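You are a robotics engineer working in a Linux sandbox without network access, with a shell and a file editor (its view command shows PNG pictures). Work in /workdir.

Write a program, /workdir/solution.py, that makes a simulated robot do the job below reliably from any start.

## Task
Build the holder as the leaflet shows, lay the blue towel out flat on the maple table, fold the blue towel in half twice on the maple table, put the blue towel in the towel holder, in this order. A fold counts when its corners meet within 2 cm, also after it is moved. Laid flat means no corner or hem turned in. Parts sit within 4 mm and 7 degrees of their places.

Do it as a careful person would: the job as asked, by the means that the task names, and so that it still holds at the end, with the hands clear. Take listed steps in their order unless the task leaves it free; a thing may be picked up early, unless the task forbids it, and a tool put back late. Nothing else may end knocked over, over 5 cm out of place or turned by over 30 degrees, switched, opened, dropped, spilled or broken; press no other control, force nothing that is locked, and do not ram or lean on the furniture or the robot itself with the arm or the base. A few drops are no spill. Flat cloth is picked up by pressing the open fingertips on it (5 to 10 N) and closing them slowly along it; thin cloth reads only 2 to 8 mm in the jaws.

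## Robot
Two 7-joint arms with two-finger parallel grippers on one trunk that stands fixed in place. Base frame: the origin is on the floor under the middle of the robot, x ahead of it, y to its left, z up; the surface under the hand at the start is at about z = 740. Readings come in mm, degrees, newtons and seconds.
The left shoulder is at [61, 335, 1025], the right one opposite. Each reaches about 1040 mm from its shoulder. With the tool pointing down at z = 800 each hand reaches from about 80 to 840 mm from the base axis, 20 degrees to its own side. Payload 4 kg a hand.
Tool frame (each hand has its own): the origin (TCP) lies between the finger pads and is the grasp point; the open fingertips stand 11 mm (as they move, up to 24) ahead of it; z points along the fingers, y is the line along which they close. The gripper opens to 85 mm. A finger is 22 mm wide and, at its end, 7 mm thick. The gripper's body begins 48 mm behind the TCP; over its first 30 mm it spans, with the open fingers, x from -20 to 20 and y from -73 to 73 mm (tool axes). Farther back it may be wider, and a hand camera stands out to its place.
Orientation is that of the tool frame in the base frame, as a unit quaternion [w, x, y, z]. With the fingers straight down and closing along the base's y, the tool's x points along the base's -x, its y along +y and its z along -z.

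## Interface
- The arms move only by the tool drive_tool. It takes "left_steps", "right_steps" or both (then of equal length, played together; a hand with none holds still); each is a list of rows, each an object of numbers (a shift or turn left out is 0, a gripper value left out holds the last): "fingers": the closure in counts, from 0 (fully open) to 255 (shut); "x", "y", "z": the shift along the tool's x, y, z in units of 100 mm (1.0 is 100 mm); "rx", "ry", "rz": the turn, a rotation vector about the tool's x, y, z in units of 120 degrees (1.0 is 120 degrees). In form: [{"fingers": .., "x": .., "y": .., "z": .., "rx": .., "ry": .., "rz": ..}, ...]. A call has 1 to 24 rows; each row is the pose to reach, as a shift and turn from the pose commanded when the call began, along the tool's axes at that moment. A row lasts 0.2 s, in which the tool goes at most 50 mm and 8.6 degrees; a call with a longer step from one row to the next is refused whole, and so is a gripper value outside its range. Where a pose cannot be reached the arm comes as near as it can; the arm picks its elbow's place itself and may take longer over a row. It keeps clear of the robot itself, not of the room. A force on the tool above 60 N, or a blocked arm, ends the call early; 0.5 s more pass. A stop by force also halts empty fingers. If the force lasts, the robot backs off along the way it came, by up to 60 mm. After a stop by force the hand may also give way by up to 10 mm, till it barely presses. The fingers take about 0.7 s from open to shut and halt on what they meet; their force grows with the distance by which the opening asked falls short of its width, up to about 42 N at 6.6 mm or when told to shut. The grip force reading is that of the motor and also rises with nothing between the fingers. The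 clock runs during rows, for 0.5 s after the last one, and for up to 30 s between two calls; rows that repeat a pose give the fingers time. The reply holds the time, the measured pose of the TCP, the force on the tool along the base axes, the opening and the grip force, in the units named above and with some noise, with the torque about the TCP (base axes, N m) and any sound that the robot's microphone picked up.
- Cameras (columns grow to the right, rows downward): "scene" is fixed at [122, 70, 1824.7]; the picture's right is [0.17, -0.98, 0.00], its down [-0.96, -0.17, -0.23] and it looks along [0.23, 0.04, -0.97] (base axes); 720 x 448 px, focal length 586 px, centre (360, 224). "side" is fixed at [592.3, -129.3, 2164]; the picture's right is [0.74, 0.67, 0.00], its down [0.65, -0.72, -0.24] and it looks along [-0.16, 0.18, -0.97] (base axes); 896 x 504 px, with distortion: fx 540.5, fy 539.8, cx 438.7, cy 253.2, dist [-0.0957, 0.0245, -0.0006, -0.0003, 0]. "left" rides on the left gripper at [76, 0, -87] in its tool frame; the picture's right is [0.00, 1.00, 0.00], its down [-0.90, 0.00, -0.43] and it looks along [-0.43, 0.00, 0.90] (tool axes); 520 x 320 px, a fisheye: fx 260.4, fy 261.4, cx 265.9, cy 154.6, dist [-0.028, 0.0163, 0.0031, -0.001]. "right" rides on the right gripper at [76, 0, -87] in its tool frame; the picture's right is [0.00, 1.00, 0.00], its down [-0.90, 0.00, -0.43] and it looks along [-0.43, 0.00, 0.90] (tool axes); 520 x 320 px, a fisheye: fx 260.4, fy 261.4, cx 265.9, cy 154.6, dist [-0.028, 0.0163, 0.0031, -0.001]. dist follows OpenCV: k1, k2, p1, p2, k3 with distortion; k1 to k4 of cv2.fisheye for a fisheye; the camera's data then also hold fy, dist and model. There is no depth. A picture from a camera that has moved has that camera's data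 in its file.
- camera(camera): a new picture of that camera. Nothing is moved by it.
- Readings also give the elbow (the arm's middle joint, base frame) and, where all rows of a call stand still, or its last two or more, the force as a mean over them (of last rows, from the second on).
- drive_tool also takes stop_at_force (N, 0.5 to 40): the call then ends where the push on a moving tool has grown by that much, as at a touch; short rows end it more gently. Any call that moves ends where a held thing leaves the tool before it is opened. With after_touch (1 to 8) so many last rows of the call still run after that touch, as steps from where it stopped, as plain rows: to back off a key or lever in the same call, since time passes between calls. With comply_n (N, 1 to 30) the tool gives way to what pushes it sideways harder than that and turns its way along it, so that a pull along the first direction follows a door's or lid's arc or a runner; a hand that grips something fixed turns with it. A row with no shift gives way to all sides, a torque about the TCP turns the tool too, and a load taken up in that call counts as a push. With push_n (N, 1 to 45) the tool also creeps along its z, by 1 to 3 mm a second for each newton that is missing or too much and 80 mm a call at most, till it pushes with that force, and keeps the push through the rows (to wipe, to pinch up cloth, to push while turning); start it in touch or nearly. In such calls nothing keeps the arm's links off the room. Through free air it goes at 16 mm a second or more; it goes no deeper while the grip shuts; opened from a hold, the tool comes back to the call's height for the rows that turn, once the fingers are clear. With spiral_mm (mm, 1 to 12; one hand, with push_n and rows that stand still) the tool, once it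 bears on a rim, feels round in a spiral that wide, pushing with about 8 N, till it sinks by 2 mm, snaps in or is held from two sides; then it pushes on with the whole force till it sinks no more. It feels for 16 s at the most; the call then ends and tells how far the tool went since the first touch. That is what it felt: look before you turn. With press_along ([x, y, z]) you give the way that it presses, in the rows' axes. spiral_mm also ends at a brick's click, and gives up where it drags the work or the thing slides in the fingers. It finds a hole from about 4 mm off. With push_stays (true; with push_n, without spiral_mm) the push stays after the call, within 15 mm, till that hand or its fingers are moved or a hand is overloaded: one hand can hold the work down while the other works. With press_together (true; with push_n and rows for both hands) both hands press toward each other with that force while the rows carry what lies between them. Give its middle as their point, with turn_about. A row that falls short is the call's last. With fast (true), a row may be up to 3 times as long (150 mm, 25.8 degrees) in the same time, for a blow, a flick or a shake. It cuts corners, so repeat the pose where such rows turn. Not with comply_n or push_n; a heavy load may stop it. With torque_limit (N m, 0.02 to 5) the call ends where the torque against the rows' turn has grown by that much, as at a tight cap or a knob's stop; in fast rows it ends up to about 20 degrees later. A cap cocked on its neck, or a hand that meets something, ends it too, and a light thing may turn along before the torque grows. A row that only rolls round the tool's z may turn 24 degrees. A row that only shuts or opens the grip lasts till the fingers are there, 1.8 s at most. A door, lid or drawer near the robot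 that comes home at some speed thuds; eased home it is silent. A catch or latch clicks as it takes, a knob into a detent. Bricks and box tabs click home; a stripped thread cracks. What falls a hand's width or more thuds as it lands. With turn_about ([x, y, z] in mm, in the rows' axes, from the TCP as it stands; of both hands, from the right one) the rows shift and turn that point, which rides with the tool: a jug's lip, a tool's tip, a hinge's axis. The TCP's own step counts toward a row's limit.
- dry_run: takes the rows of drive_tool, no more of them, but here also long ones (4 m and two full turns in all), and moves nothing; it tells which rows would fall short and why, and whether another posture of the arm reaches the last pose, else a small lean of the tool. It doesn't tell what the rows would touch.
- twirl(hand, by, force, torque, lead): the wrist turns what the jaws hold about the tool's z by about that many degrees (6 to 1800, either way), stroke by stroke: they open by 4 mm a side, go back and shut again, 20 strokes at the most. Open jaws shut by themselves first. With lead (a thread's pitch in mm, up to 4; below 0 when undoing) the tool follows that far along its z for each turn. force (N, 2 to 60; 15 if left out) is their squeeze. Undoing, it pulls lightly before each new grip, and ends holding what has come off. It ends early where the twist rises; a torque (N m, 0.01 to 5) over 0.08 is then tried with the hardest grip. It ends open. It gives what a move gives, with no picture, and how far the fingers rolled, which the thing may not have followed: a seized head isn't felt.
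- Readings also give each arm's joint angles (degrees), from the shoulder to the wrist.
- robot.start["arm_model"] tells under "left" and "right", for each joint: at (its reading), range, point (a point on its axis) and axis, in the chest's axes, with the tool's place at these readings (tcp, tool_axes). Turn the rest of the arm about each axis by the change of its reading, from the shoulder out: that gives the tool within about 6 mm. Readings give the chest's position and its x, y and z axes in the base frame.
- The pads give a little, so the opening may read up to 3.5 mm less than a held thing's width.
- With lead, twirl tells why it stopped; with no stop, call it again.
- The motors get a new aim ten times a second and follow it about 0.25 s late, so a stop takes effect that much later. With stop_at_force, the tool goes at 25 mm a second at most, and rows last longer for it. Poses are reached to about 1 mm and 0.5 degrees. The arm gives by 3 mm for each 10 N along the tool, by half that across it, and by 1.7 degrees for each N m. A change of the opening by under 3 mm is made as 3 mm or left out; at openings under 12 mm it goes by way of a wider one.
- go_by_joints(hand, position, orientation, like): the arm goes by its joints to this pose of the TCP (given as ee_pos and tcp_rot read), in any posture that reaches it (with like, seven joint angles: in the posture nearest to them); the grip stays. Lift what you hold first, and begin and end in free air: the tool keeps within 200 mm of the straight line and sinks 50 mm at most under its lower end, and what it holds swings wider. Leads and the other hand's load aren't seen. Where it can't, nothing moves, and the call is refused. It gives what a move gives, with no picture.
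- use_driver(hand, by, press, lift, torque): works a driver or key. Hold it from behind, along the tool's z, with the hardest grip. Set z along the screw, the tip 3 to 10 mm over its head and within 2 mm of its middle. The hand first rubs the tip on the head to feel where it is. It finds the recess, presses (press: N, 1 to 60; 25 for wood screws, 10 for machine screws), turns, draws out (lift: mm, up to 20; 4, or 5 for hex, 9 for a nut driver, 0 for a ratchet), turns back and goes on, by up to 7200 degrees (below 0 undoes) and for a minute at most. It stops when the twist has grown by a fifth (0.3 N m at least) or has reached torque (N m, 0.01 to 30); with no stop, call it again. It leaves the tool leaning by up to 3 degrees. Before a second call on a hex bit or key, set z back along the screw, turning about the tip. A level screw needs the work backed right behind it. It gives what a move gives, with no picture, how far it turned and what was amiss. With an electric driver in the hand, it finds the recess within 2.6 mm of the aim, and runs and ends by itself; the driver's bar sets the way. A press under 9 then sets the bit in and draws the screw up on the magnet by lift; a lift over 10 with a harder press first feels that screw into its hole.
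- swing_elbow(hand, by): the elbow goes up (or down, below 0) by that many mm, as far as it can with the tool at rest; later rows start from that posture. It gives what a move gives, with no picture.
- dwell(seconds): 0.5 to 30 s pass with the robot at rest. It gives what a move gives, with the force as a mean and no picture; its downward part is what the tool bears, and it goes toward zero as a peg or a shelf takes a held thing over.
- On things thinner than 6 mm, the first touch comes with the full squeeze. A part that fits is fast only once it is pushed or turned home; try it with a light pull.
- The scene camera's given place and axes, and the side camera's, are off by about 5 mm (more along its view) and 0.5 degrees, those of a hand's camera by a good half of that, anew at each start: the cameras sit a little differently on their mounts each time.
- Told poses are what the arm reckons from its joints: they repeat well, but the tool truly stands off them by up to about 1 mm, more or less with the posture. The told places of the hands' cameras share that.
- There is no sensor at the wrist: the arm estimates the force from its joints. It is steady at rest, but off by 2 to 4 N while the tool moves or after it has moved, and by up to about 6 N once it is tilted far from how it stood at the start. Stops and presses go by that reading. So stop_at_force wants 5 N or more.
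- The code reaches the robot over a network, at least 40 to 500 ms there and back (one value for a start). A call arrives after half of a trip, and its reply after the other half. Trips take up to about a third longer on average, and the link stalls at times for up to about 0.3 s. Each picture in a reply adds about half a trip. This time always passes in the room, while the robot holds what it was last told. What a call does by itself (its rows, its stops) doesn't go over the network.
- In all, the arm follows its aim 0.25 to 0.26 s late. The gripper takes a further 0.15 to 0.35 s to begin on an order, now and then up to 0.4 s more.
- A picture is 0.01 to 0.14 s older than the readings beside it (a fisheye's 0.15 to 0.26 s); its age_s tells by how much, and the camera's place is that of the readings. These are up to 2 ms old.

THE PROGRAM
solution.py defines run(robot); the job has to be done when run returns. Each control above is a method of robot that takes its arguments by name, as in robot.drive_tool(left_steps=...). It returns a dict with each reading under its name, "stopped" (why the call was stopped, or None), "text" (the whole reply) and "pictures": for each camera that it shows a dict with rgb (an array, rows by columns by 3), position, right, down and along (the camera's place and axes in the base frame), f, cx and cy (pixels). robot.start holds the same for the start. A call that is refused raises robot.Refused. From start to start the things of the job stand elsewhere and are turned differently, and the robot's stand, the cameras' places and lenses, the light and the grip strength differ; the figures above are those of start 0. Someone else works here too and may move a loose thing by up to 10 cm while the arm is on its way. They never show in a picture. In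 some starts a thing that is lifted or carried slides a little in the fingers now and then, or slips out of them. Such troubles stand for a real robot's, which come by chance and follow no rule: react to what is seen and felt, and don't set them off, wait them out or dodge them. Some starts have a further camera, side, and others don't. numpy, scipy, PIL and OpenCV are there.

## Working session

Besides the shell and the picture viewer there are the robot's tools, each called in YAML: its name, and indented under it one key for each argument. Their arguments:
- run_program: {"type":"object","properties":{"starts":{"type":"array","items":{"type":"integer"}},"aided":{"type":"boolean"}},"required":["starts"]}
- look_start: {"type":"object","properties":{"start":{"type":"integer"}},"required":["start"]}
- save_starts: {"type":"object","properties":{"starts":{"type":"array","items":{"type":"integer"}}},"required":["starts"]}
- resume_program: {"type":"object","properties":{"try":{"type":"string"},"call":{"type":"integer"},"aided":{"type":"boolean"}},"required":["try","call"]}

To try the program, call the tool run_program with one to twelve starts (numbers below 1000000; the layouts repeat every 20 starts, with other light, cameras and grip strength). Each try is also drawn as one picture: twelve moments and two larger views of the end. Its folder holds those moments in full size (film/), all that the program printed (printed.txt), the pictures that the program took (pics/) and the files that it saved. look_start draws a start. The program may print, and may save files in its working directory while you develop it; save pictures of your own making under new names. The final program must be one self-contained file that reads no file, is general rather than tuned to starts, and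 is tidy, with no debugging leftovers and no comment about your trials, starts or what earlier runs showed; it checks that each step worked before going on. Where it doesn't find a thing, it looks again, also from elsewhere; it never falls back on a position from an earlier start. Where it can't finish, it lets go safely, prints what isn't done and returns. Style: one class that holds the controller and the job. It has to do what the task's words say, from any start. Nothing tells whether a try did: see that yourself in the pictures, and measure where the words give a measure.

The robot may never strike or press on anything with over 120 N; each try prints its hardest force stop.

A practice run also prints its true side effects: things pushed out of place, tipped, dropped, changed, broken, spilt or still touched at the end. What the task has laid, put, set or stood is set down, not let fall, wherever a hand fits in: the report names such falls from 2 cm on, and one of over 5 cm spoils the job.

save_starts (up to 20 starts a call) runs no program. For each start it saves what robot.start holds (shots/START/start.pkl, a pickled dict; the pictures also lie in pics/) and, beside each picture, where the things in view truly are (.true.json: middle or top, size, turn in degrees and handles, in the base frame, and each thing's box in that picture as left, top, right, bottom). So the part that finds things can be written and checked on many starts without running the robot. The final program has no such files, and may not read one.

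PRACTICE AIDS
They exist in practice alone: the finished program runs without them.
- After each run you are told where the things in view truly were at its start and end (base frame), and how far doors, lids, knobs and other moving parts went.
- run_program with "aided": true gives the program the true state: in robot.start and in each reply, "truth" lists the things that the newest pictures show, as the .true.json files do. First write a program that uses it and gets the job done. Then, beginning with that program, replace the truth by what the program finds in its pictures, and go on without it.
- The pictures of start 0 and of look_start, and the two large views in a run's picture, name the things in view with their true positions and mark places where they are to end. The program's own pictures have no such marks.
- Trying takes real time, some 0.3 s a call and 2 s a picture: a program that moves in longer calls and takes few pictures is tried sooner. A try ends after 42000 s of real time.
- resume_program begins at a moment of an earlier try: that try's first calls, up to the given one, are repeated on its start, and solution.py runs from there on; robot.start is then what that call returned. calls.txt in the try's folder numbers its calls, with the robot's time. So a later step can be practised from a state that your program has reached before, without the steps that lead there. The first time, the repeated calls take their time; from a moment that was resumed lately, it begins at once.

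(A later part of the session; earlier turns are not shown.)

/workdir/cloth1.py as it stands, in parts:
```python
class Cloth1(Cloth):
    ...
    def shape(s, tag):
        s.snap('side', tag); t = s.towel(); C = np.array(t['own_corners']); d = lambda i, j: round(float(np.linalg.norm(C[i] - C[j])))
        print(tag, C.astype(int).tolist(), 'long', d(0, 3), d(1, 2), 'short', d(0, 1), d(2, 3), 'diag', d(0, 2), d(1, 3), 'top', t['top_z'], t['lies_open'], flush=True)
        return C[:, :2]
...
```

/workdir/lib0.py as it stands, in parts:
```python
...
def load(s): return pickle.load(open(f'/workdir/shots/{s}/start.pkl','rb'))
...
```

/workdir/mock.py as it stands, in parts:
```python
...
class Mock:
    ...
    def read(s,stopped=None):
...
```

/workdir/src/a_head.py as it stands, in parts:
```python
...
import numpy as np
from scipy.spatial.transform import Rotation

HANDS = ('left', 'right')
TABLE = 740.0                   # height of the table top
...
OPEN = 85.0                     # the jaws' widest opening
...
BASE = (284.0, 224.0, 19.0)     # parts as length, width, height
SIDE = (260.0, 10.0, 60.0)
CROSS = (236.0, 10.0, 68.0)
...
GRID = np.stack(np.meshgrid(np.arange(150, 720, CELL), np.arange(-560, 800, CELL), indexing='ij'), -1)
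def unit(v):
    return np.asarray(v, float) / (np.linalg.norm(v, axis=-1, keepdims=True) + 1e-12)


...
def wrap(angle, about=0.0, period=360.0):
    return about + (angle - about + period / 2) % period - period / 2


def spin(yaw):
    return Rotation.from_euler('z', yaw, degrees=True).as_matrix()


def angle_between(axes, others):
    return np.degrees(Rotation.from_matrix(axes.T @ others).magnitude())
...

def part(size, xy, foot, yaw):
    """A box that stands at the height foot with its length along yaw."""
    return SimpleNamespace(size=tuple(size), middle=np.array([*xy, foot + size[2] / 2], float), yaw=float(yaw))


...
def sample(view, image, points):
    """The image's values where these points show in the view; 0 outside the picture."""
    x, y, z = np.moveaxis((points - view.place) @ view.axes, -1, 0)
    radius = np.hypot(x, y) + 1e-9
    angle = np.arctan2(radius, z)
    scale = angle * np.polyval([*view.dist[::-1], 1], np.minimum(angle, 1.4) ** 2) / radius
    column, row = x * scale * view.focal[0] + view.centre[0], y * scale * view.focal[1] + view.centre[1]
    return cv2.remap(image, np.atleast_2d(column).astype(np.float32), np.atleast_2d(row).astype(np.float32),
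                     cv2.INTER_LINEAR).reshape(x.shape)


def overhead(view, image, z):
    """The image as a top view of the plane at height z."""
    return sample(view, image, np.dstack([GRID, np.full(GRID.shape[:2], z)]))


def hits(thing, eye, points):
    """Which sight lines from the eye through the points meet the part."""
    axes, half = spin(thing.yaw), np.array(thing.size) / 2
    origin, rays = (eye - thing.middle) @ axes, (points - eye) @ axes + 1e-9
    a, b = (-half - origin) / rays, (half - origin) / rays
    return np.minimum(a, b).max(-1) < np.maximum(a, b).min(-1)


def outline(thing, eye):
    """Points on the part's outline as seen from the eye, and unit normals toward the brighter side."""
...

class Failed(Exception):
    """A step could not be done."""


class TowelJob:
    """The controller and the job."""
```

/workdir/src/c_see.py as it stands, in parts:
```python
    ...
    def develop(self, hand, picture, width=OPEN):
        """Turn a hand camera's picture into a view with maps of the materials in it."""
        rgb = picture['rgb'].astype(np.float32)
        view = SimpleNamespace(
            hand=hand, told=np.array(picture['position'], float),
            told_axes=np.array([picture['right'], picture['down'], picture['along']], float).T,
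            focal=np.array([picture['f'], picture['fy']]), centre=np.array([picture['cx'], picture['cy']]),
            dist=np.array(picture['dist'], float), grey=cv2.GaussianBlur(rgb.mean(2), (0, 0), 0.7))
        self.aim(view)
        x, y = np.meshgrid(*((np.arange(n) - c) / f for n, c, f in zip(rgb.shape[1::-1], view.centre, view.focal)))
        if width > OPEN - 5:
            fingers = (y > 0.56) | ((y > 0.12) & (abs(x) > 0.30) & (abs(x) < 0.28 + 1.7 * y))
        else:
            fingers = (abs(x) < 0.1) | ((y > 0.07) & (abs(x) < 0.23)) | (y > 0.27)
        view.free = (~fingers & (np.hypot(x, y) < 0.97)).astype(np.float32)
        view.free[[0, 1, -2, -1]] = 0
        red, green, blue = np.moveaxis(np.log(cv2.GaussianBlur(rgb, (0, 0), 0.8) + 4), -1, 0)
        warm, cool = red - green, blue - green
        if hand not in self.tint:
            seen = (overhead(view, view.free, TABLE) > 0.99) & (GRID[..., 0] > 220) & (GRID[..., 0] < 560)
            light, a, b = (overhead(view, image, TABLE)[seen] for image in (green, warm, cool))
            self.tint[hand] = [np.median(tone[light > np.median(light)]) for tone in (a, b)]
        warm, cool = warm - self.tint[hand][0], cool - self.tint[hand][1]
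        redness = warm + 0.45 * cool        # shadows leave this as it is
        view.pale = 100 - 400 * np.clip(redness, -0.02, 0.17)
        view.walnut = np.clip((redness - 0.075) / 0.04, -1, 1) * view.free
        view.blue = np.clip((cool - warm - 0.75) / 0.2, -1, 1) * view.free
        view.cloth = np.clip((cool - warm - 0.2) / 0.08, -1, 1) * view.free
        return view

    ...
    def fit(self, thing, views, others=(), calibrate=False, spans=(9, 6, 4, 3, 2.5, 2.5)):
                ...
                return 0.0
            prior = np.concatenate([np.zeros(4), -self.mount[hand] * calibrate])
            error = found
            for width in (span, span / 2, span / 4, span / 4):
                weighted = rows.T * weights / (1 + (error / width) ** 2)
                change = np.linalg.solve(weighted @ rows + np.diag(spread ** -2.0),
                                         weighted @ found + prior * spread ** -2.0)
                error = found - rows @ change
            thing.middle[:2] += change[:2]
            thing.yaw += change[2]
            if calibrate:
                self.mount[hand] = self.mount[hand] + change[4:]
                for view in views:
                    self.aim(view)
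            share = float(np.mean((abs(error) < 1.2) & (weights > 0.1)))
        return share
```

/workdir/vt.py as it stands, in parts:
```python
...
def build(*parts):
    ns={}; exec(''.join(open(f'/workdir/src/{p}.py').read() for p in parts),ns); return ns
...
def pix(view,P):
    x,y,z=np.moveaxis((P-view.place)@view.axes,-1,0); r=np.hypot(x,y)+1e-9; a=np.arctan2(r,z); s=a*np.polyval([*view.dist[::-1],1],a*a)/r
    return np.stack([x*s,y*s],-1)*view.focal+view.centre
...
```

```bash
cd /workdir; python - <<'E'
import re
s=open('src/a_head.py').read()
s=s.replace("from scipy.spatial.transform import Rotation\n","from scipy.optimize import differential_evolution\nfrom scipy.spatial.transform import Rotation\n")
s=s.replace('''def part(size, xy, foot, yaw):
    """A box that stands at the height foot with its length along yaw."""
    return SimpleNamespace(size=tuple(size), middle=np.array([*xy, foot + size[2] / 2], float), yaw=float(yaw))
''','''def part(size, xy, foot, yaw, tilt=0.0, lean=0.0):
    """A box with its length along yaw and its lowest corner at the height foot; lean turns it about its length."""
    axes = Rotation.from_euler('ZYX', [yaw, tilt, lean], degrees=True).as_matrix()
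    return SimpleNamespace(size=tuple(size), middle=np.array([*xy, foot + abs(axes[2]) @ size / 2]), axes=axes,
                           foot=float(foot), yaw=float(yaw), tilt=float(tilt), lean=float(lean))
''')
s=s.replace('''def spin(yaw):
    return Rotation.from_euler('z', yaw, degrees=True).as_matrix()


''','')
s=s.replace("spin(thing.yaw)","thing.axes")
s=s.replace('''class Failed''','''def coverage(states, size, views):
    """How much of the walnut seen a slat would explain; a state is x, y, foot, yaw, tilt and lean."""
    half = np.array(size) / 2 - 0.5
    grid = np.array(list(product(np.linspace(-1, 1, 9), (-1, 1), (-1, -0.5, 0, 0.5, 1))))
    rims = np.array(list(product(np.linspace(-0.9, 0.9, 9), (-0.8, 0.8), (-1, 1))))
    normals = np.vstack([grid * [0, 1, 0] * size[2] / 5, rims * [0, 0, 1] * size[1] / 2]) * size[0] / 9
    axes = Rotation.from_euler('ZYX', states[:, 3:], degrees=True).as_matrix().transpose(0, 2, 1)
    middles = states[:, :3] + np.outer(abs(axes[:, :, 2]) @ size / 2, [0, 0, 1])
    points, normals = middles[:, None] + np.vstack([grid, rims]) * half @ axes, normals @ axes
    steep = abs(unit(normals)[..., 2]) < 0.5
    total = 0
    for view in views:
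        rays = view.place - points
        seen = np.maximum(0, (normals * rays).sum(-1)) / np.linalg.norm(rays, axis=-1) ** 3
        evidence = sample(view, view.unexplained, points)
        total += (seen * np.where(steep, evidence[..., 1], evidence[..., 0])).sum(1)
    return total / len(views)


class Failed''')
s=s.replace("cv2.INTER_LINEAR).reshape(x.shape)","cv2.INTER_LINEAR).reshape(x.shape + image.shape[2:])")
open('src/a_head.py','w').write(s)
s=open('src/c_see.py').read()
s=s.replace('''            thing.middle[:2] += change[:2]
            thing.yaw += change[2]
''','''            vars(thing).update(vars(part(thing.size, thing.middle[:2] + change[:2], thing.foot, thing.yaw + change[2])))
''')
s=s.replace('''        if width > OPEN - 5:
''','''        angle = radius = np.hypot(x, y) + 1e-9
        for _ in range(3):
            angle = radius / np.polyval([*view.dist[::-1], 1], angle ** 2)
        view.rays = np.dstack([x * np.sin(angle) / radius, y * np.sin(angle) / radius, np.cos(angle)])
        if width > OPEN - 5:
''')
s=s.replace("(np.hypot(x, y) < 0.97)","(radius < 0.97)")
open('src/c_see.py','w').write(s)
E
cat > t9.py <<'E'
from vt import *
ns=build('a_head','b_move','c_see'); globals().update(ns)
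sets=pickle.load(open('v/sets.pkl','rb'))
def explain(views, known):
    for view in views:
        sights = view.place + view.rays @ view.axes.T
        ground = view.place + (sights - view.place) * (TABLE - view.place[2]) / np.minimum(sights[..., 2:] - view.place[2], -0.01)
        taken = np.zeros(view.free.shape, bool); level = np.zeros(view.free.shape, bool)
        for thing in known:
            taken |= hits(thing, view.place, sights)
        walnut = cv2.GaussianBlur(view.walnut * ~taken, (0, 0), 1.0)
        walnut = np.where(walnut<0, walnut, walnut)
        view.unexplained = np.dstack([walnut, walnut]).astype(np.float32)
def search(views, sizes, rng):
    top = np.min([overhead(v, v.unexplained[..., 0], 765) for v in views], 0)
    top = np.where((GRID[...,0]>195)&(GRID[...,0]<620),top,0)
    cells = GRID[top > 0.5]
    if len(cells) < 50: return None, 0
    n = 3000
    lean = np.where(rng.random(n) < 0.6, rng.choice([0, 90], n), rng.uniform(-90, 90, n))
    seeds = np.column_stack([cells[rng.integers(len(cells), size=n)], rng.choice([740, 752, 759, 768], n), np.where(rng.random(n)<0.6,rng.normal(0, 12, n),rng.uniform(-90,90,n)), np.zeros(n), lean])
    seeds = seeds[np.argsort(-coverage(seeds, sizes[0], views))[:40]]
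    seeds += rng.normal(0,1,seeds.shape)*[1,1,1,0.3,1,3]
    best = []
    for size in sizes:
        r = differential_evolution(lambda s: -coverage(s.T, size, views), [(150, 720), (-560, 800), (TABLE, 830), (-120, 120), (-20, 20), (-150, 150)],
            init=seeds, maxiter=150, tol=0.002, mutation=(0.4,0.9), recombination=0.9, strategy='randtobest1bin', polish=False, vectorized=True, updating='deferred', rng=rng)
        best.append((-r.fun, part(size, r.x[:2], *r.x[2:]), r.nit))
    best.sort(key=lambda b: -b[0])
    return best[0][1], [(round(b[0]*1000,1),b[2]) for b in best]
def show(view, things):
    im=cv2.cvtColor((255*(view.grey/255)**0.7).astype(np.uint8),cv2.COLOR_GRAY2BGR)
    for t,c in zip(things,[(0,0,255),(0,255,0),(255,128,0),(0,255,255)]):
        for p in pix(view,outline(t,view.place)[0]): cv2.circle(im,tuple(p.round().astype(int)),0,c,-1)
    return im
if __name__=='__main__':
  ims=[]
  for k in eval(sys.argv[1]):
    cs=[pickle.load(open(f,'rb')) for f in sets[k]]
    J=TowelJob.__new__(TowelJob); J.mount={'left':np.zeros(6)}; J.tint={}
    views=[J.develop('left',c) for c in cs]
    T=[t for t in cs[0]['truth']+cs[-1]['truth'] if t['name'].endswith('slat')]
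    known=[part(BASE,t['centre'][:2],740,t['yaw']+90) for t in cs[0]['truth'] if t['name']=='towel holder' and 'centre' in t]
    found=[]; rng=np.random.default_rng(0); t0=time.time(); out=[]
    for i in range(3):
        explain(views,known+found); s,sc=search(views,[SIDE,CROSS],rng)
        if s is None or sc[0][0]<8: break
        found.append(s); t=min(T,key=lambda t:np.linalg.norm(t['centre']-s.middle))
        out.append(f"{'s' if s.size==SIDE else 'c'}{t['name'][0]} {(s.middle-t['centre']).round().astype(int).tolist()} y{wrap(s.yaw-t['yaw'],0,90):.0f} t{s.tilt:.0f} l{s.lean:.0f}/{t['tilt']} {sc[0][0]}/{sc[1][0]}")
    print(k,f'{time.time()-t0:.0f}s',' | '.join(out)); ims.append(show(views[len(views)//2],found))
  grid(ims[:9],3)
E
python t9.py "[0,1,2,3,6,7,9,11,36,40,47,33]"
```

```text
0 1s cs [-7, -20, -9] y-0 t-2 l52/0 86.9/78.3 | ss [1, 0, 0] y0 t-1 l2/0 45.6/45.5
1 1s cs [-7, -8, -2] y-0 t-3 l-89/4 140.1/133.5 | cs [3, 8, -11] y-0 t-2 l21/39 43.7/38.8
2 0s ss [2, -8, -5] y1 t1 l49/39 129.2/129.0
3 1s cs [2, 28, 2] y-0 t0 l81/102 99.6/84.1 | ss [10, 4, 0] y-0 t1 l1/0 46.3/45.3 | cs [6, 11, 10] y-0 t1 l-74/102 38.8/24.3
6 1s cs [0, 0, 1] y-0 t-2 l3/0 69.2/68.1 | ss [5, -1, -2] y0 t-0 l3/0 56.3/56.0 | cc [10, -3, -10] y0 t-1 l-1/0 38.4/35.5
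7 0s cs [10, 17, 10] y0 t2 l-40/0 84.0/60.1
9 1s cs [10, -1, -3] y1 t-5 l-2/8 71.3/71.2 | cs [1, -1, -6] y0 t0 l2/0 60.2/60.2
11 1s cs [1, -5, 8] y0 t-0 l48/118 117.0/110.7 | sc [-201, 32, 4] y-9 t2 l12/1 28.2/25.5
36 1s cs [-2, -16, 3] y-5 t-2 l-79/90 154.1/143.3 | cc [-3, 0, 2] y0 t-1 l2/0 65.0/61.9 | cs [1, -1, 7] y-0 t-3 l3/0 21.7/20.5
40 1s cc [1, 0, -9] y-19 t0 l77/90 170.8/157.5 | ss [-9, -4, 5] y-2 t0 l80/90 79.2/77.5
47 1s ss [16, -7, 10] y-19 t-0 l70/90 94.6/91.4
33 1s ss [-15, 3, 9] y25 t-0 l67/92 119.3/110.5 | cc [9, 0, 4] y18 t-2 l86/95 86.4/85.6 | ss [234, -10, 83] y-18 t11 l9/92 26.2/25.1
```

```bash
cd /workdir; cat > t10.py <<'E'
from t9 import *
ims=[]
for k,i in eval(sys.argv[1]):
    c=pickle.load(open(sets[k][i],'rb')); J=TowelJob.__new__(TowelJob); J.mount={'left':np.zeros(6)}; J.tint={}
    v=J.develop('left',c); ims+=[c['rgb'][...,::-1],col(v.walnut),col((v.pale-70)/40)]
grid(ims,3)
E
python t10.py "[(0,0),(6,1),(33,1)]"
```

```text
(no output)
```

View /workdir/v/a.png

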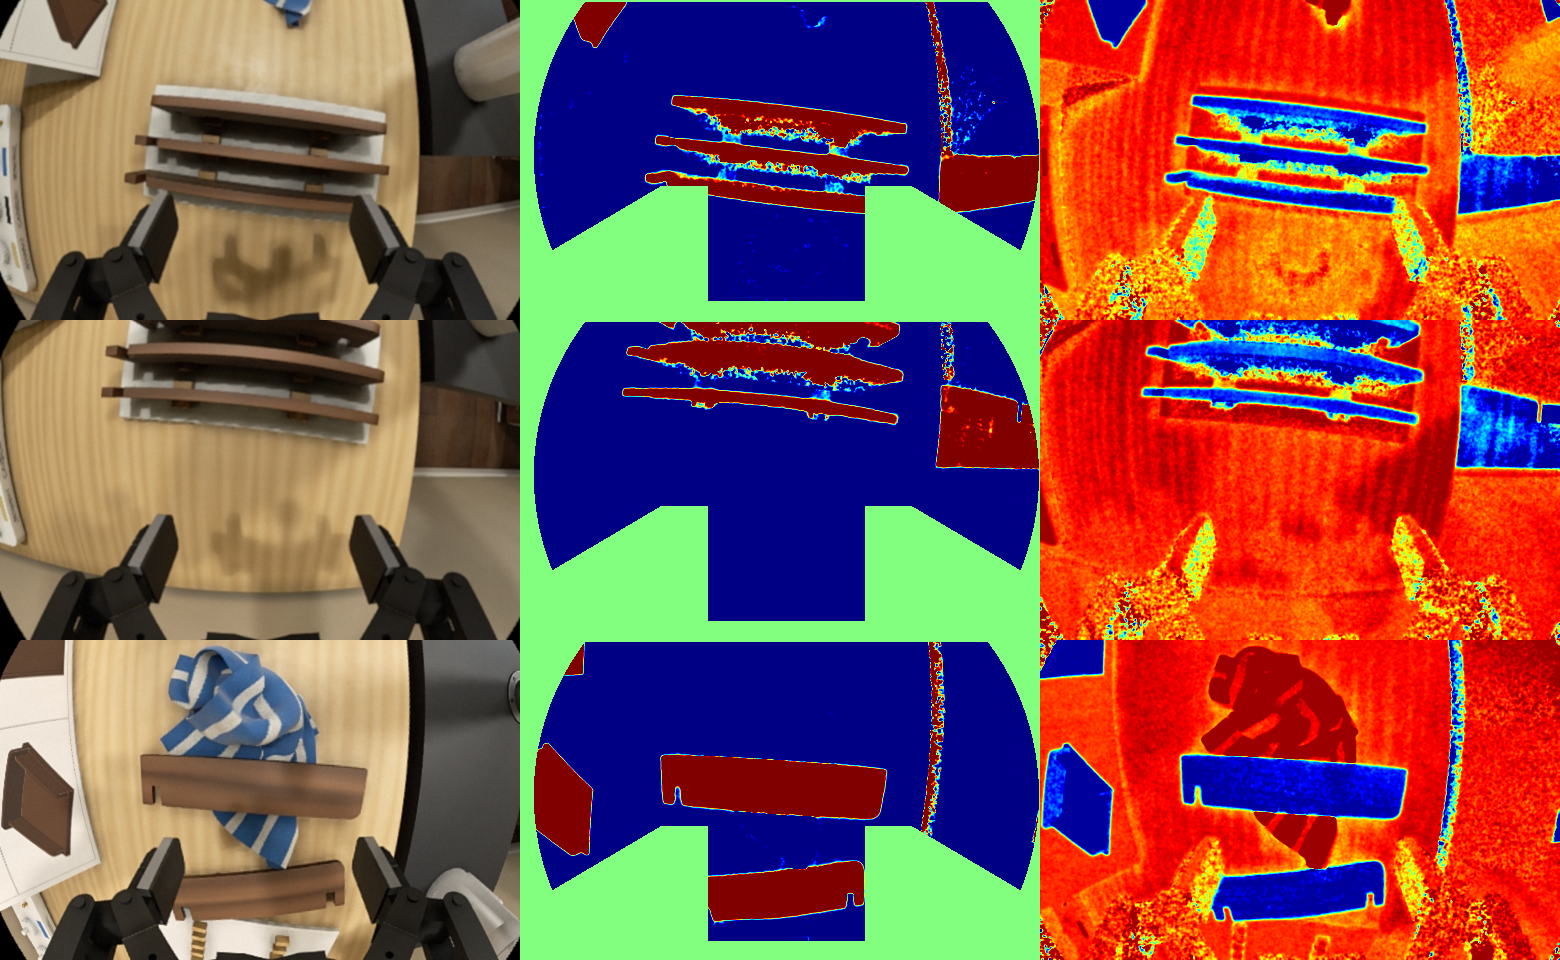

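```bash
cd /workdir; cat > t10.py <<'E'
from t9 import *
ims=[]
for k,i in eval(sys.argv[1]):
    c=pickle.load(open(sets[k][i],'rb')); J=TowelJob.__new__(TowelJob); J.mount={'left':np.zeros(6)}; J.tint={}
    v=J.develop('left',c); lev=np.percentile(v.grey[v.free>0],75); print(k,round(lev)); r=v.grey/lev
    im=col((r-0.35)/0.25); im[v.walnut<=0]//=4; ims.append(im)
grid(ims,3)
E
python t10.py "[(0,0),(1,0),(17,1),(26,0),(36,1),(47,0),(47,1),(47,2),(50,1)]"
```

```text
0 160
1 167
17 147
26 178
36 191
47 131
47 145
47 134
50 162
```

View /workdir/v/a.png

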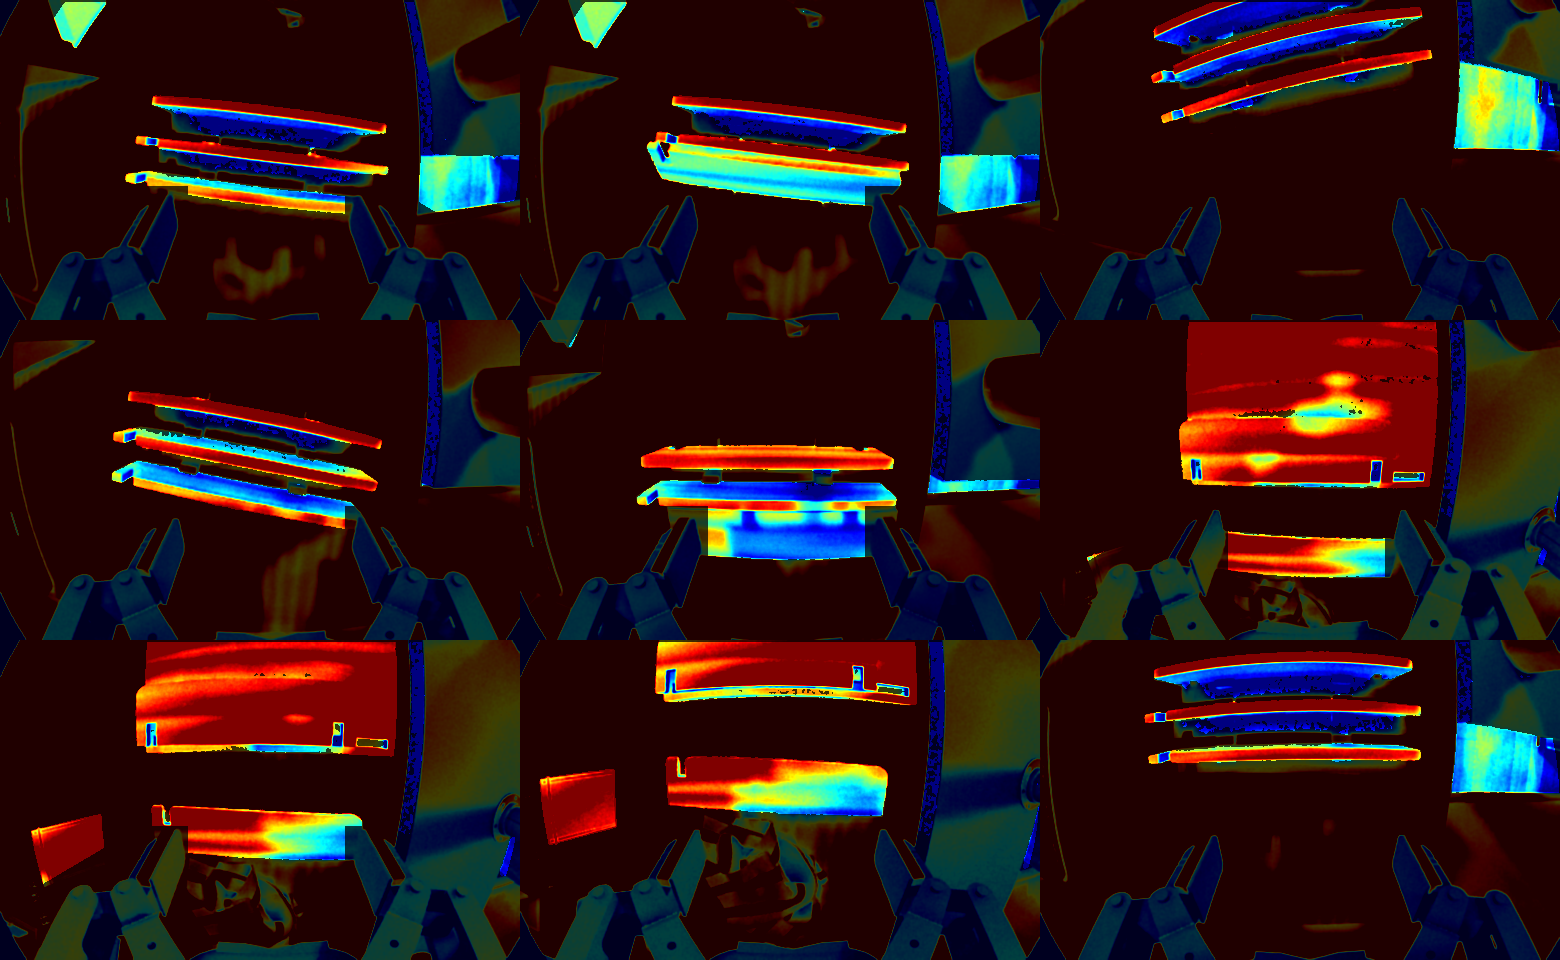

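```bash
cd /workdir; cat > t9.py <<'E'
from vt import *
ns=build('a_head','b_move','c_see'); globals().update(ns)
sets=pickle.load(open('v/sets.pkl','rb'))
def ridges(view):
    def slope(im): return np.hypot(cv2.Sobel(im,cv2.CV_32F,1,0),cv2.Sobel(im,cv2.CV_32F,0,1))/8
    lev=np.percentile(view.grey[view.free>0],75)
    lit=np.clip((view.grey/lev-0.12)/0.15,0,1)
    mag=np.hypot(slope(np.log(view.grey+0.1*lev)), slope(view.pale.astype(np.float32))/80*lit)
    e=mag/np.hypot(cv2.dilate(mag,np.ones((5,5))),0.05)
    view.ridge=(e**2*view.free).astype(np.float32); view.lit=lit
def explain(views, known):
    for view in views:
        sights = view.place + view.rays @ view.axes.T
        new = view.free.copy()
        for thing in known:
            new *= ~hits(thing, view.place, sights)
        walnut=view.walnut*view.lit*new
        new=cv2.erode(new,np.ones((5,5)))
        ridge=(view.ridge-0.3)*new
        view.unexplained = np.dstack([cv2.GaussianBlur(a.astype(np.float32),(0,0),0.8) for a in (walnut,ridge)])
def model(size):
    half=np.array(size)/2
    P,A,B,W=[],[],[],[]
    I=np.eye(3)
    for (i,j),a,b in product(combinations(range(3),2),(-1,1),(-1,1)):
        k=3-i-j; n=(10,1,3)[k]
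        for u in (np.arange(n)+0.5)/n*2-1:
            P.append((a*I[i]+b*I[j]+u*I[k]*(0.6 if k==2 else 1))*half); A.append(a*I[i]); B.append(b*I[j]); W.append((1,3,2)[k])
    F=np.array(list(product(np.linspace(-0.9,0.9,8),[0],(-0.75,-0.25,0.25,0.75))))*half
    return map(np.array,(P,A,B,W,F))
def coverage(states,size,views,parts=False,M={}):
    if size not in M: M[size]=list(model(size))
    P,A,B,W,F=M[size]
    axes = Rotation.from_euler('ZYX', states[:, 3:], degrees=True).as_matrix().transpose(0, 2, 1)
    middles = states[:, :3] + np.outer(abs(axes[:, :, 2]) @ size / 2, [0, 0, 1])
    pts=middles[:,None]+np.vstack([P,F])@axes; area=edge=tot=0
    for v in views:
        eye=np.einsum('nij,nj->ni',axes,v.place-middles)
        vis=((eye@A.T>(A*P).sum(1))|(eye@B.T>(B*P).sum(1)))*W
        e=sample(v,v.unexplained,pts)
        area=area+e[:,len(P):,0].mean(1)/len(views); edge=edge+(e[:,:len(P),1]*vis).sum(1); tot=tot+vis.sum(1)
    return (area,edge/tot) if parts else 0.5*area+edge/tot
def search(views, sizes, rng):
    top = np.mean([overhead(v, v.unexplained[..., 0], 775) for v in views], 0)
    top = np.where((GRID[...,0]>195)&(GRID[...,0]<620),top,0)
    cells = GRID[top > 0.3]
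    if len(cells) < 50: return None, 0
    n = 1500; best=[]
    for lean in (np.zeros(n), np.where(rng.random(n)<0.4,90,rng.uniform(25,155,n))):
        seeds = np.column_stack([cells[rng.integers(len(cells), size=n)], rng.choice([740, 752, 759, 768], n), np.where(rng.random(n)<0.6,rng.normal(0, 12, n),rng.uniform(-90,90,n)), np.zeros(n), lean])
        seeds = seeds[np.argsort(-coverage(seeds, sizes[0], views))[:40]]
        seeds += rng.normal(0,1,seeds.shape)*[1,1,1,0.3,1,3]
        for size in sizes:
            r = differential_evolution(lambda s: -coverage(s.T, size, views), [(150, 720), (-560, 800), (TABLE, 830), (-120, 120), (-20, 20), (-30, 170)],
                init=seeds, maxiter=200, tol=0.002, mutation=(0.4,0.9), recombination=0.9, strategy='randtobest1bin', polish=False, vectorized=True, updating='deferred', rng=rng)
            best.append((-r.fun, part(size, r.x[:2], *r.x[2:]), coverage(r.x[None],size,views,True)))
    best.sort(key=lambda b: -b[0])
    return best[0][1], [round(b[0]*100) for b in best]+[round(float(best[0][2][1][0])*100)]
def show(view, things):
    im=cv2.cvtColor((255*(view.grey/255)**0.7).astype(np.uint8),cv2.COLOR_GRAY2BGR)
    for t,c in zip(things,[(0,0,255),(0,255,0),(255,128,0),(0,255,255)]):
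        for p in pix(view,outline(t,view.place)[0]): cv2.circle(im,tuple(p.round().astype(int)),0,c,-1)
    return im
if __name__=='__main__':
  ims=[]
  for k in eval(sys.argv[1]):
    cs=[pickle.load(open(f,'rb')) for f in sets[k]]
    J=TowelJob.__new__(TowelJob); J.mount={'left':np.zeros(6)}; J.tint={}
    views=[J.develop('left',c) for c in cs]; [ridges(v) for v in views]
    T=[t for t in cs[0]['truth']+cs[-1]['truth'] if t['name'].endswith('slat')]
    known=[part(BASE,t['centre'][:2],740,t['yaw']+90) for t in cs[0]['truth'] if t['name']=='towel holder' and 'centre' in t]
    found=[]; rng=np.random.default_rng(0); t0=time.time(); out=[]
    for i in range(3):
        explain(views,known+found); s,sc=search(views,[SIDE,CROSS],rng)
        if s is None or sc[0]<20: break
        found.append(s); t=min(T,key=lambda t:np.linalg.norm(t['centre']-s.middle))
        out.append(f"{'s' if s.size==SIDE else 'c'}{t['name'][0]} {(s.middle-t['centre']).round().astype(int).tolist()} t{s.tilt:.0f} l{s.lean:.0f}/{t['tilt']} {sc[0]}/{sc[1]} e{sc[-1]}".replace(', ',','))
    print(k,f'{time.time()-t0:.0f}s',' | '.join(out)); ims.append(show(views[len(views)//2],found))
  grid(ims[:9],3)
E
python t9.py "[0,1,2,3,6,7,9,11,36,40,47,33]"
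```

```text
0 1s cs [0,1,-2] t-0 l4/0 48/47 e14 | cs [-4,1,-2] t-0 l2/0 48/43 e16 | cc [2,-3,1] t-1 l-3/0 41/34 e5
1 1s cs [4,18,-17] t-0 l68/4 52/51 e8 | cc [0,-3,-2] t-2 l-0/0 40/32 e8
2 1s ss [-2,-5,-32] t-1 l83/39 56/55 e13 | cc [3,-3,0] t0 l88/87 48/29 e15
3 1s ss [-1,0,0] t0 l-0/0 59/58 e18 | ss [0,1,-2] t-0 l96/102 57/47 e14 | cc [-2,0,0] t-0 l-0/0 47/38 e12
6 1s ss [1,-2,2] t0 l0/0 63/63 e22 | ss [3,-1,-2] t-0 l1/0 63/63 e27 | cc [6,-1,0] t-1 l4/0 45/39 e18
7 1s ss [0,-1,1] t-1 l1/0 59/59 e20 | ss [-1,-2,3] t-1 l-1/0 52/51 e17 | cc [6,-2,-1] t0 l-0/0 45/45 e17
9 1s ss [2,-2,0] t-5 l-5/8 62/62 e22 | ss [0,-2,3] t-0 l-1/0 54/53 e17 | cc [6,-3,0] t-0 l-0/0 45/45 e17
11 1s cs [-6,-3,6] t-0 l54/118 58/58 e12 | ss [0,-2,-5] t-5 l-2/0 45/45 e15 | cc [2,-3,-9] t-0 l-4/1 36/34 e7
36 1s cc [4,-1,2] t1 l0/0 61/48 e15 | ss [-1,-1,-1] t-1 l92/90 47/43 e13 | ss [1,0,1] t1 l1/0 40/39 e15
40 1s cc [-1,-1,0] t-1 l91/90 71/51 e26 | ss [-26,5,0] t0 l90/90 53/53 e12
47 1s ss [-4,-3,0] t-0 l90/90 57/53 e14
33 1s cc [-2,3,-2] t0 l94/95 54/45 e11 | ss [-1,3,-2] t0 l90/92 70/55 e23 | cs [243,51,53] t6 l38/92 20/18 e-4
```

```bash
cd /workdir; cat > t10.py <<'E'
from t9 import *
ims=[]
for k,i in eval(sys.argv[1]):
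    c=pickle.load(open(sets[k][i],'rb')); J=TowelJob.__new__(TowelJob); J.mount={'left':np.zeros(6)}; J.tint={}
    v=J.develop('left',c); ridges(v); explain([v],[]); im=cv2.cvtColor((255*v.ridge).astype(np.uint8),8)
    ims+=[cv2.resize(a[:240,110:430],None,fx=1.6,fy=1.6,interpolation=cv2.INTER_CUBIC) for a in (c['rgb'][...,::-1],im,col(v.unexplained[...,0]))]
grid(ims,3)
E
python t10.py "[(1,1),(47,1)]"
```

```text
(no output)
```

View /workdir/v/a.png

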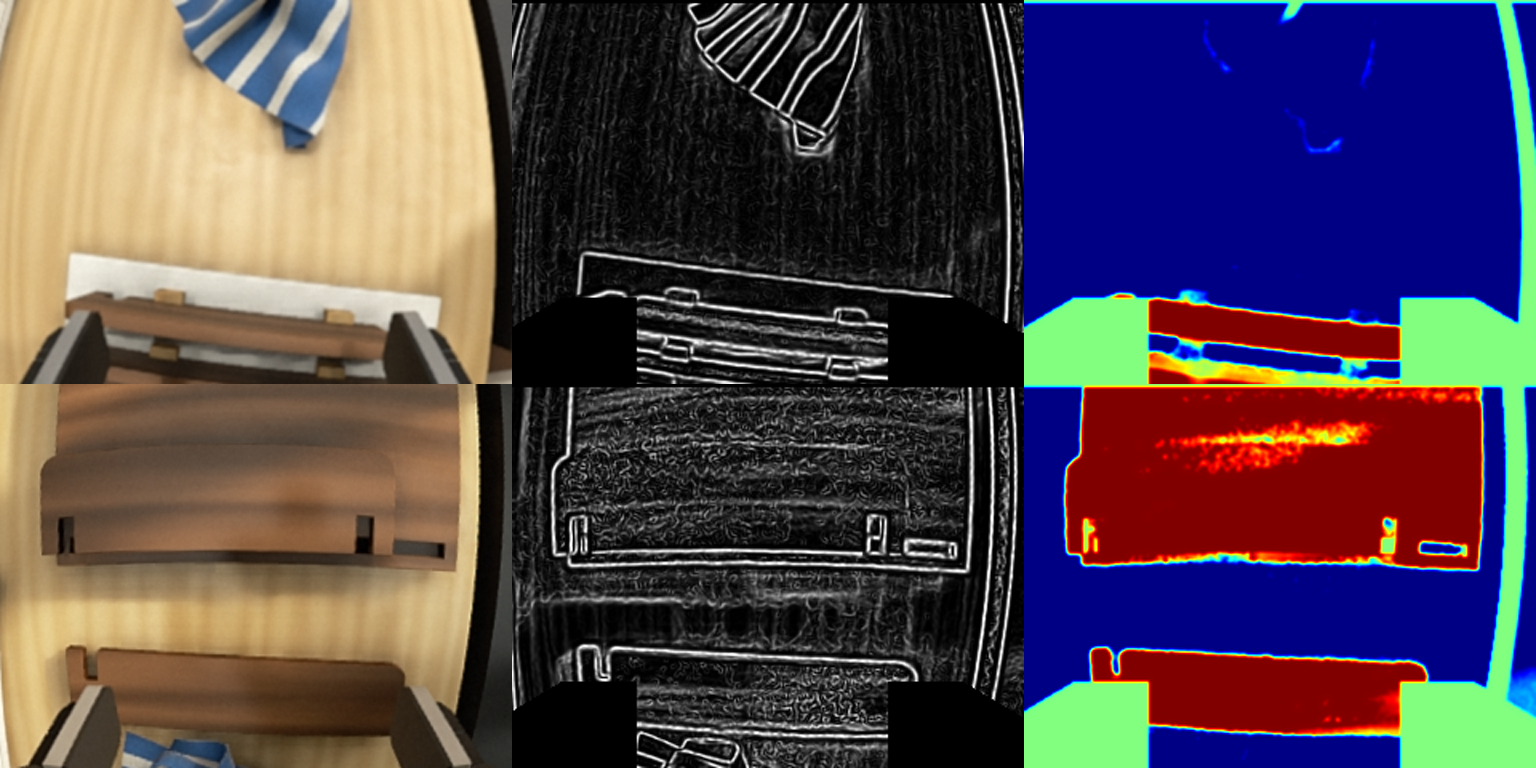

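```bash
cd /workdir; python - <<'E'
s=open('t9.py').read()
a=s.index('def model'); b=s.index('def search')
s=s[:a]+'''def model(size):
    half=np.array(size)/2
    P,A,B,W=[],[],[],[]
    I=np.eye(3)
    for (i,j),a,b in product(combinations(range(3),2),(-1,1),(-1,1)):
        k=3-i-j; n=(8,1,2)[k]
        for u in (np.arange(n)+0.5)/n*2-1:
            P.append((a*I[i]+b*I[j]+u*I[k]*(0.7 if k==2 else 1))*half); A.append(a*I[i]); B.append(b*I[j]); W.append((1,3,2)[k])
    F=np.array(list(product(np.linspace(-0.9,0.9,6),[0],(-0.7,0,0.7))))*half
    return map(np.array,(P,A,B,W,F))
def coverage(states,size,views,parts=False,M={}):
    if size not in M: M[size]=list(model(size))
    P,A,B,W,F=M[size]; n=len(P)
    axes = Rotation.from_euler('ZYX', states[:, 3:], degrees=True).as_matrix().transpose(0, 2, 1)
    middles = states[:, :3] + np.outer(abs(axes[:, :, 2]) @ size / 2, [0, 0, 1])
    pts=middles[:,None]+np.vstack([P,P-2.5*(A+B),P+2.5*(A+B),F])@axes; area=edge=pol=0
    for v in views:
        eye=np.einsum('nij,nj->ni',axes,v.place-middles)
        a,b=eye@A.T>(A*P).sum(1),eye@B.T>(B*P).sum(1)
        e=sample(v,v.unexplained,pts)
        area=area+e[:,3*n:,0].mean(1); edge=edge+np.average(e[:,:n,1],1,(a|b)*W); pol=pol+np.average(e[:,n:2*n,0]-e[:,2*n:3*n,0],1,(a^b)*W)/2
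    return (area/len(views),edge/len(views),pol/len(views)) if parts else (0.4*area+edge+0.6*pol)/len(views)
'''+s[b:]
s=s.replace("[round(float(best[0][2][1][0])*100)]","[[round(float(x[0])*100) for x in best[0][2]]]").replace("(0,0),0.8) for a in (walnut,ridge)","(0,0),0.6) for a in (walnut,ridge)")
open('t9.py','w').write(s)
E
python t9.py "[0,1,2,3,6,7,9,11,36,40,47,33,13,15,18,24,29,31,45,58,62,17,26,50]"
```

```text
0 2s cs [13,-1,-1] t-0 l2/0 68/64 e[65,15,44] | cs [14,-1,-3] t0 l4/0 67/67 e[69,14,43] | cc [-2,-1,2] t0 l-1/0 64/55 e[63,12,46]
1 2s cs [-11,-5,4] t-0 l45/39 73/70 e[87,7,52] | cc [-2,-2,2] t0 l-1/0 59/50 e[62,9,41] | cs [-195,71,-11] t0 l34/4 25/16 e[24,6,15]
2 1s cs [-8,-5,3] t2 l44/39 74/73 e[86,7,55] | cc [2,-3,-1] t0 l89/87 79/40 e[67,16,61]
3 1s ss [0,1,1] t0 l104/102 93/91 e[85,16,72] | ss [0,1,-1] t-2 l-0/0 93/88 e[82,18,70] | cc [-1,0,-6] t-1 l-0/0 75/74 e[68,15,55]
6 1s ss [2,-2,2] t1 l0/0 97/97 e[80,27,65] | ss [5,-1,-3] t0 l1/0 110/110 e[74,33,79] | cc [5,0,-6] t2 l4/0 76/64 e[54,21,56]
7 1s ss [4,-1,-1] t1 l1/0 97/91 e[79,23,71] | ss [6,-2,-3] t2 l0/0 88/88 e[70,20,66] | cc [-2,-1,-1] t-1 l-0/0 70/54 e[54,20,46]
9 1s ss [2,-2,0] t-6 l-5/8 102/91 e[80,26,75] | ss [5,-2,-3] t1 l0/0 91/90 e[73,21,67] | cc [-2,-2,-1] t0 l-0/0 70/69 e[55,19,47]
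11 1s ss [3,-2,0] t0 l60/118 109/88 e[90,22,85] | cs [-1,6,1] t0 l12/0 69/68 e[65,15,45] | sc [-197,19,-18] t-0 l145/1 41/21 e[28,16,23]
36 1s cc [-4,-1,2] t1 l-0/0 91/73 e[89,17,64] | ss [2,0,-1] t1 l1/0 71/63 e[53,20,50] | ss [0,-1,-1] t-0 l91/90 62/55 e[59,15,39]
40 1s cc [0,-1,0] t-0 l88/90 117/76 e[89,29,87] | ss [-28,5,1] t0 l89/90 76/70 e[83,15,46]
47 1s ss [-3,-3,0] t-0 l90/90 80/74 e[81,15,55] | ss [209,10,42] t0 l109/90 31/27 e[32,3,25] | cs [149,-29,51] t-2 l10/90 24/23 e[22,1,24]
33 1s cc [20,7,-4] t0 l95/95 71/61 e[80,13,44] | ss [-1,3,-2] t0 l88/92 117/75 e[91,30,86] | cs [331,-51,25] t-0 l67/92 40/27 e[47,2,31]
13 1s ss [2,-2,0] t0 l102/103 97/75 e[75,26,67] | cc [6,-2,0] t1 l2/0 45/42 e[33,11,35] | cs [-5,-6,3] t-0 l59/118 28/26 e[28,6,18]
15 1s ss [3,-3,1] t0 l93/103 102/90 e[98,21,70] | cs [-6,-4,4] t-0 l57/118 81/51 e[75,16,59] | cc [2,-2,-1] t-0 l101/102 64/47 e[46,17,47]
18 1s ss [-2,0,-1] t0 l92/91 111/78 e[91,26,81] | cs [1,-7,-29] t0 l83/0 40/38 e[43,6,27]
24 1s cc [0,1,0] t0 l92/89 119/57 e[94,30,86] | ss [-1,1,-2] t0 l89/91 57/38 e[40,14,44]
29 1s ss [5,2,1] t0 l2/0 72/65 e[51,21,50]
31 1s ss [3,2,-4] t2 l1/0 108/108 e[87,22,85] | cc [0,2,-2] t-1 l95/95 108/57 e[85,26,79]
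45 1s ss [-3,-1,-5] t-1 l105/61 94/77 e[89,17,70] | cc [-6,2,-2] t1 l8/0 74/71 e[73,16,47]
58 1s ss [-2,-1,0] t-0 l-0/0 77/65 e[68,20,50] | ss [-2,0,1] t0 l-0/0 57/53 e[56,14,35]
62 1s cc [-1,-1,-2] t0 l87/92 111/53 e[90,24,85] | cs [-1,2,12] t-2 l-2/0 35/33 e[27,10,22] | ss [9,-7,10] t3 l-18/0 27/24 e[25,7,16]
17 1s ss [2,1,-1] t1 l1/0 98/86 e[72,25,74] | ss [3,1,-2] t1 l-0/0 97/92 e[74,22,75] | cc [-5,0,-2] t-1 l1/0 76/66 e[57,22,52]
26 1s ss [0,3,-4] t0 l2/0 107/106 e[81,28,78] | ss [-2,2,1] t1 l1/0 97/97 e[79,27,64] | cc [3,1,-1] t-0 l1/0 78/78 e[59,21,57]
50 1s ss [1,-1,-2] t1 l0/0 105/90 e[83,26,77] | ss [2,-2,-3] t1 l0/0 90/90 e[72,21,67] | cc [-4,-2,-2] t1 l-0/0 70/55 e[56,20,46]
```

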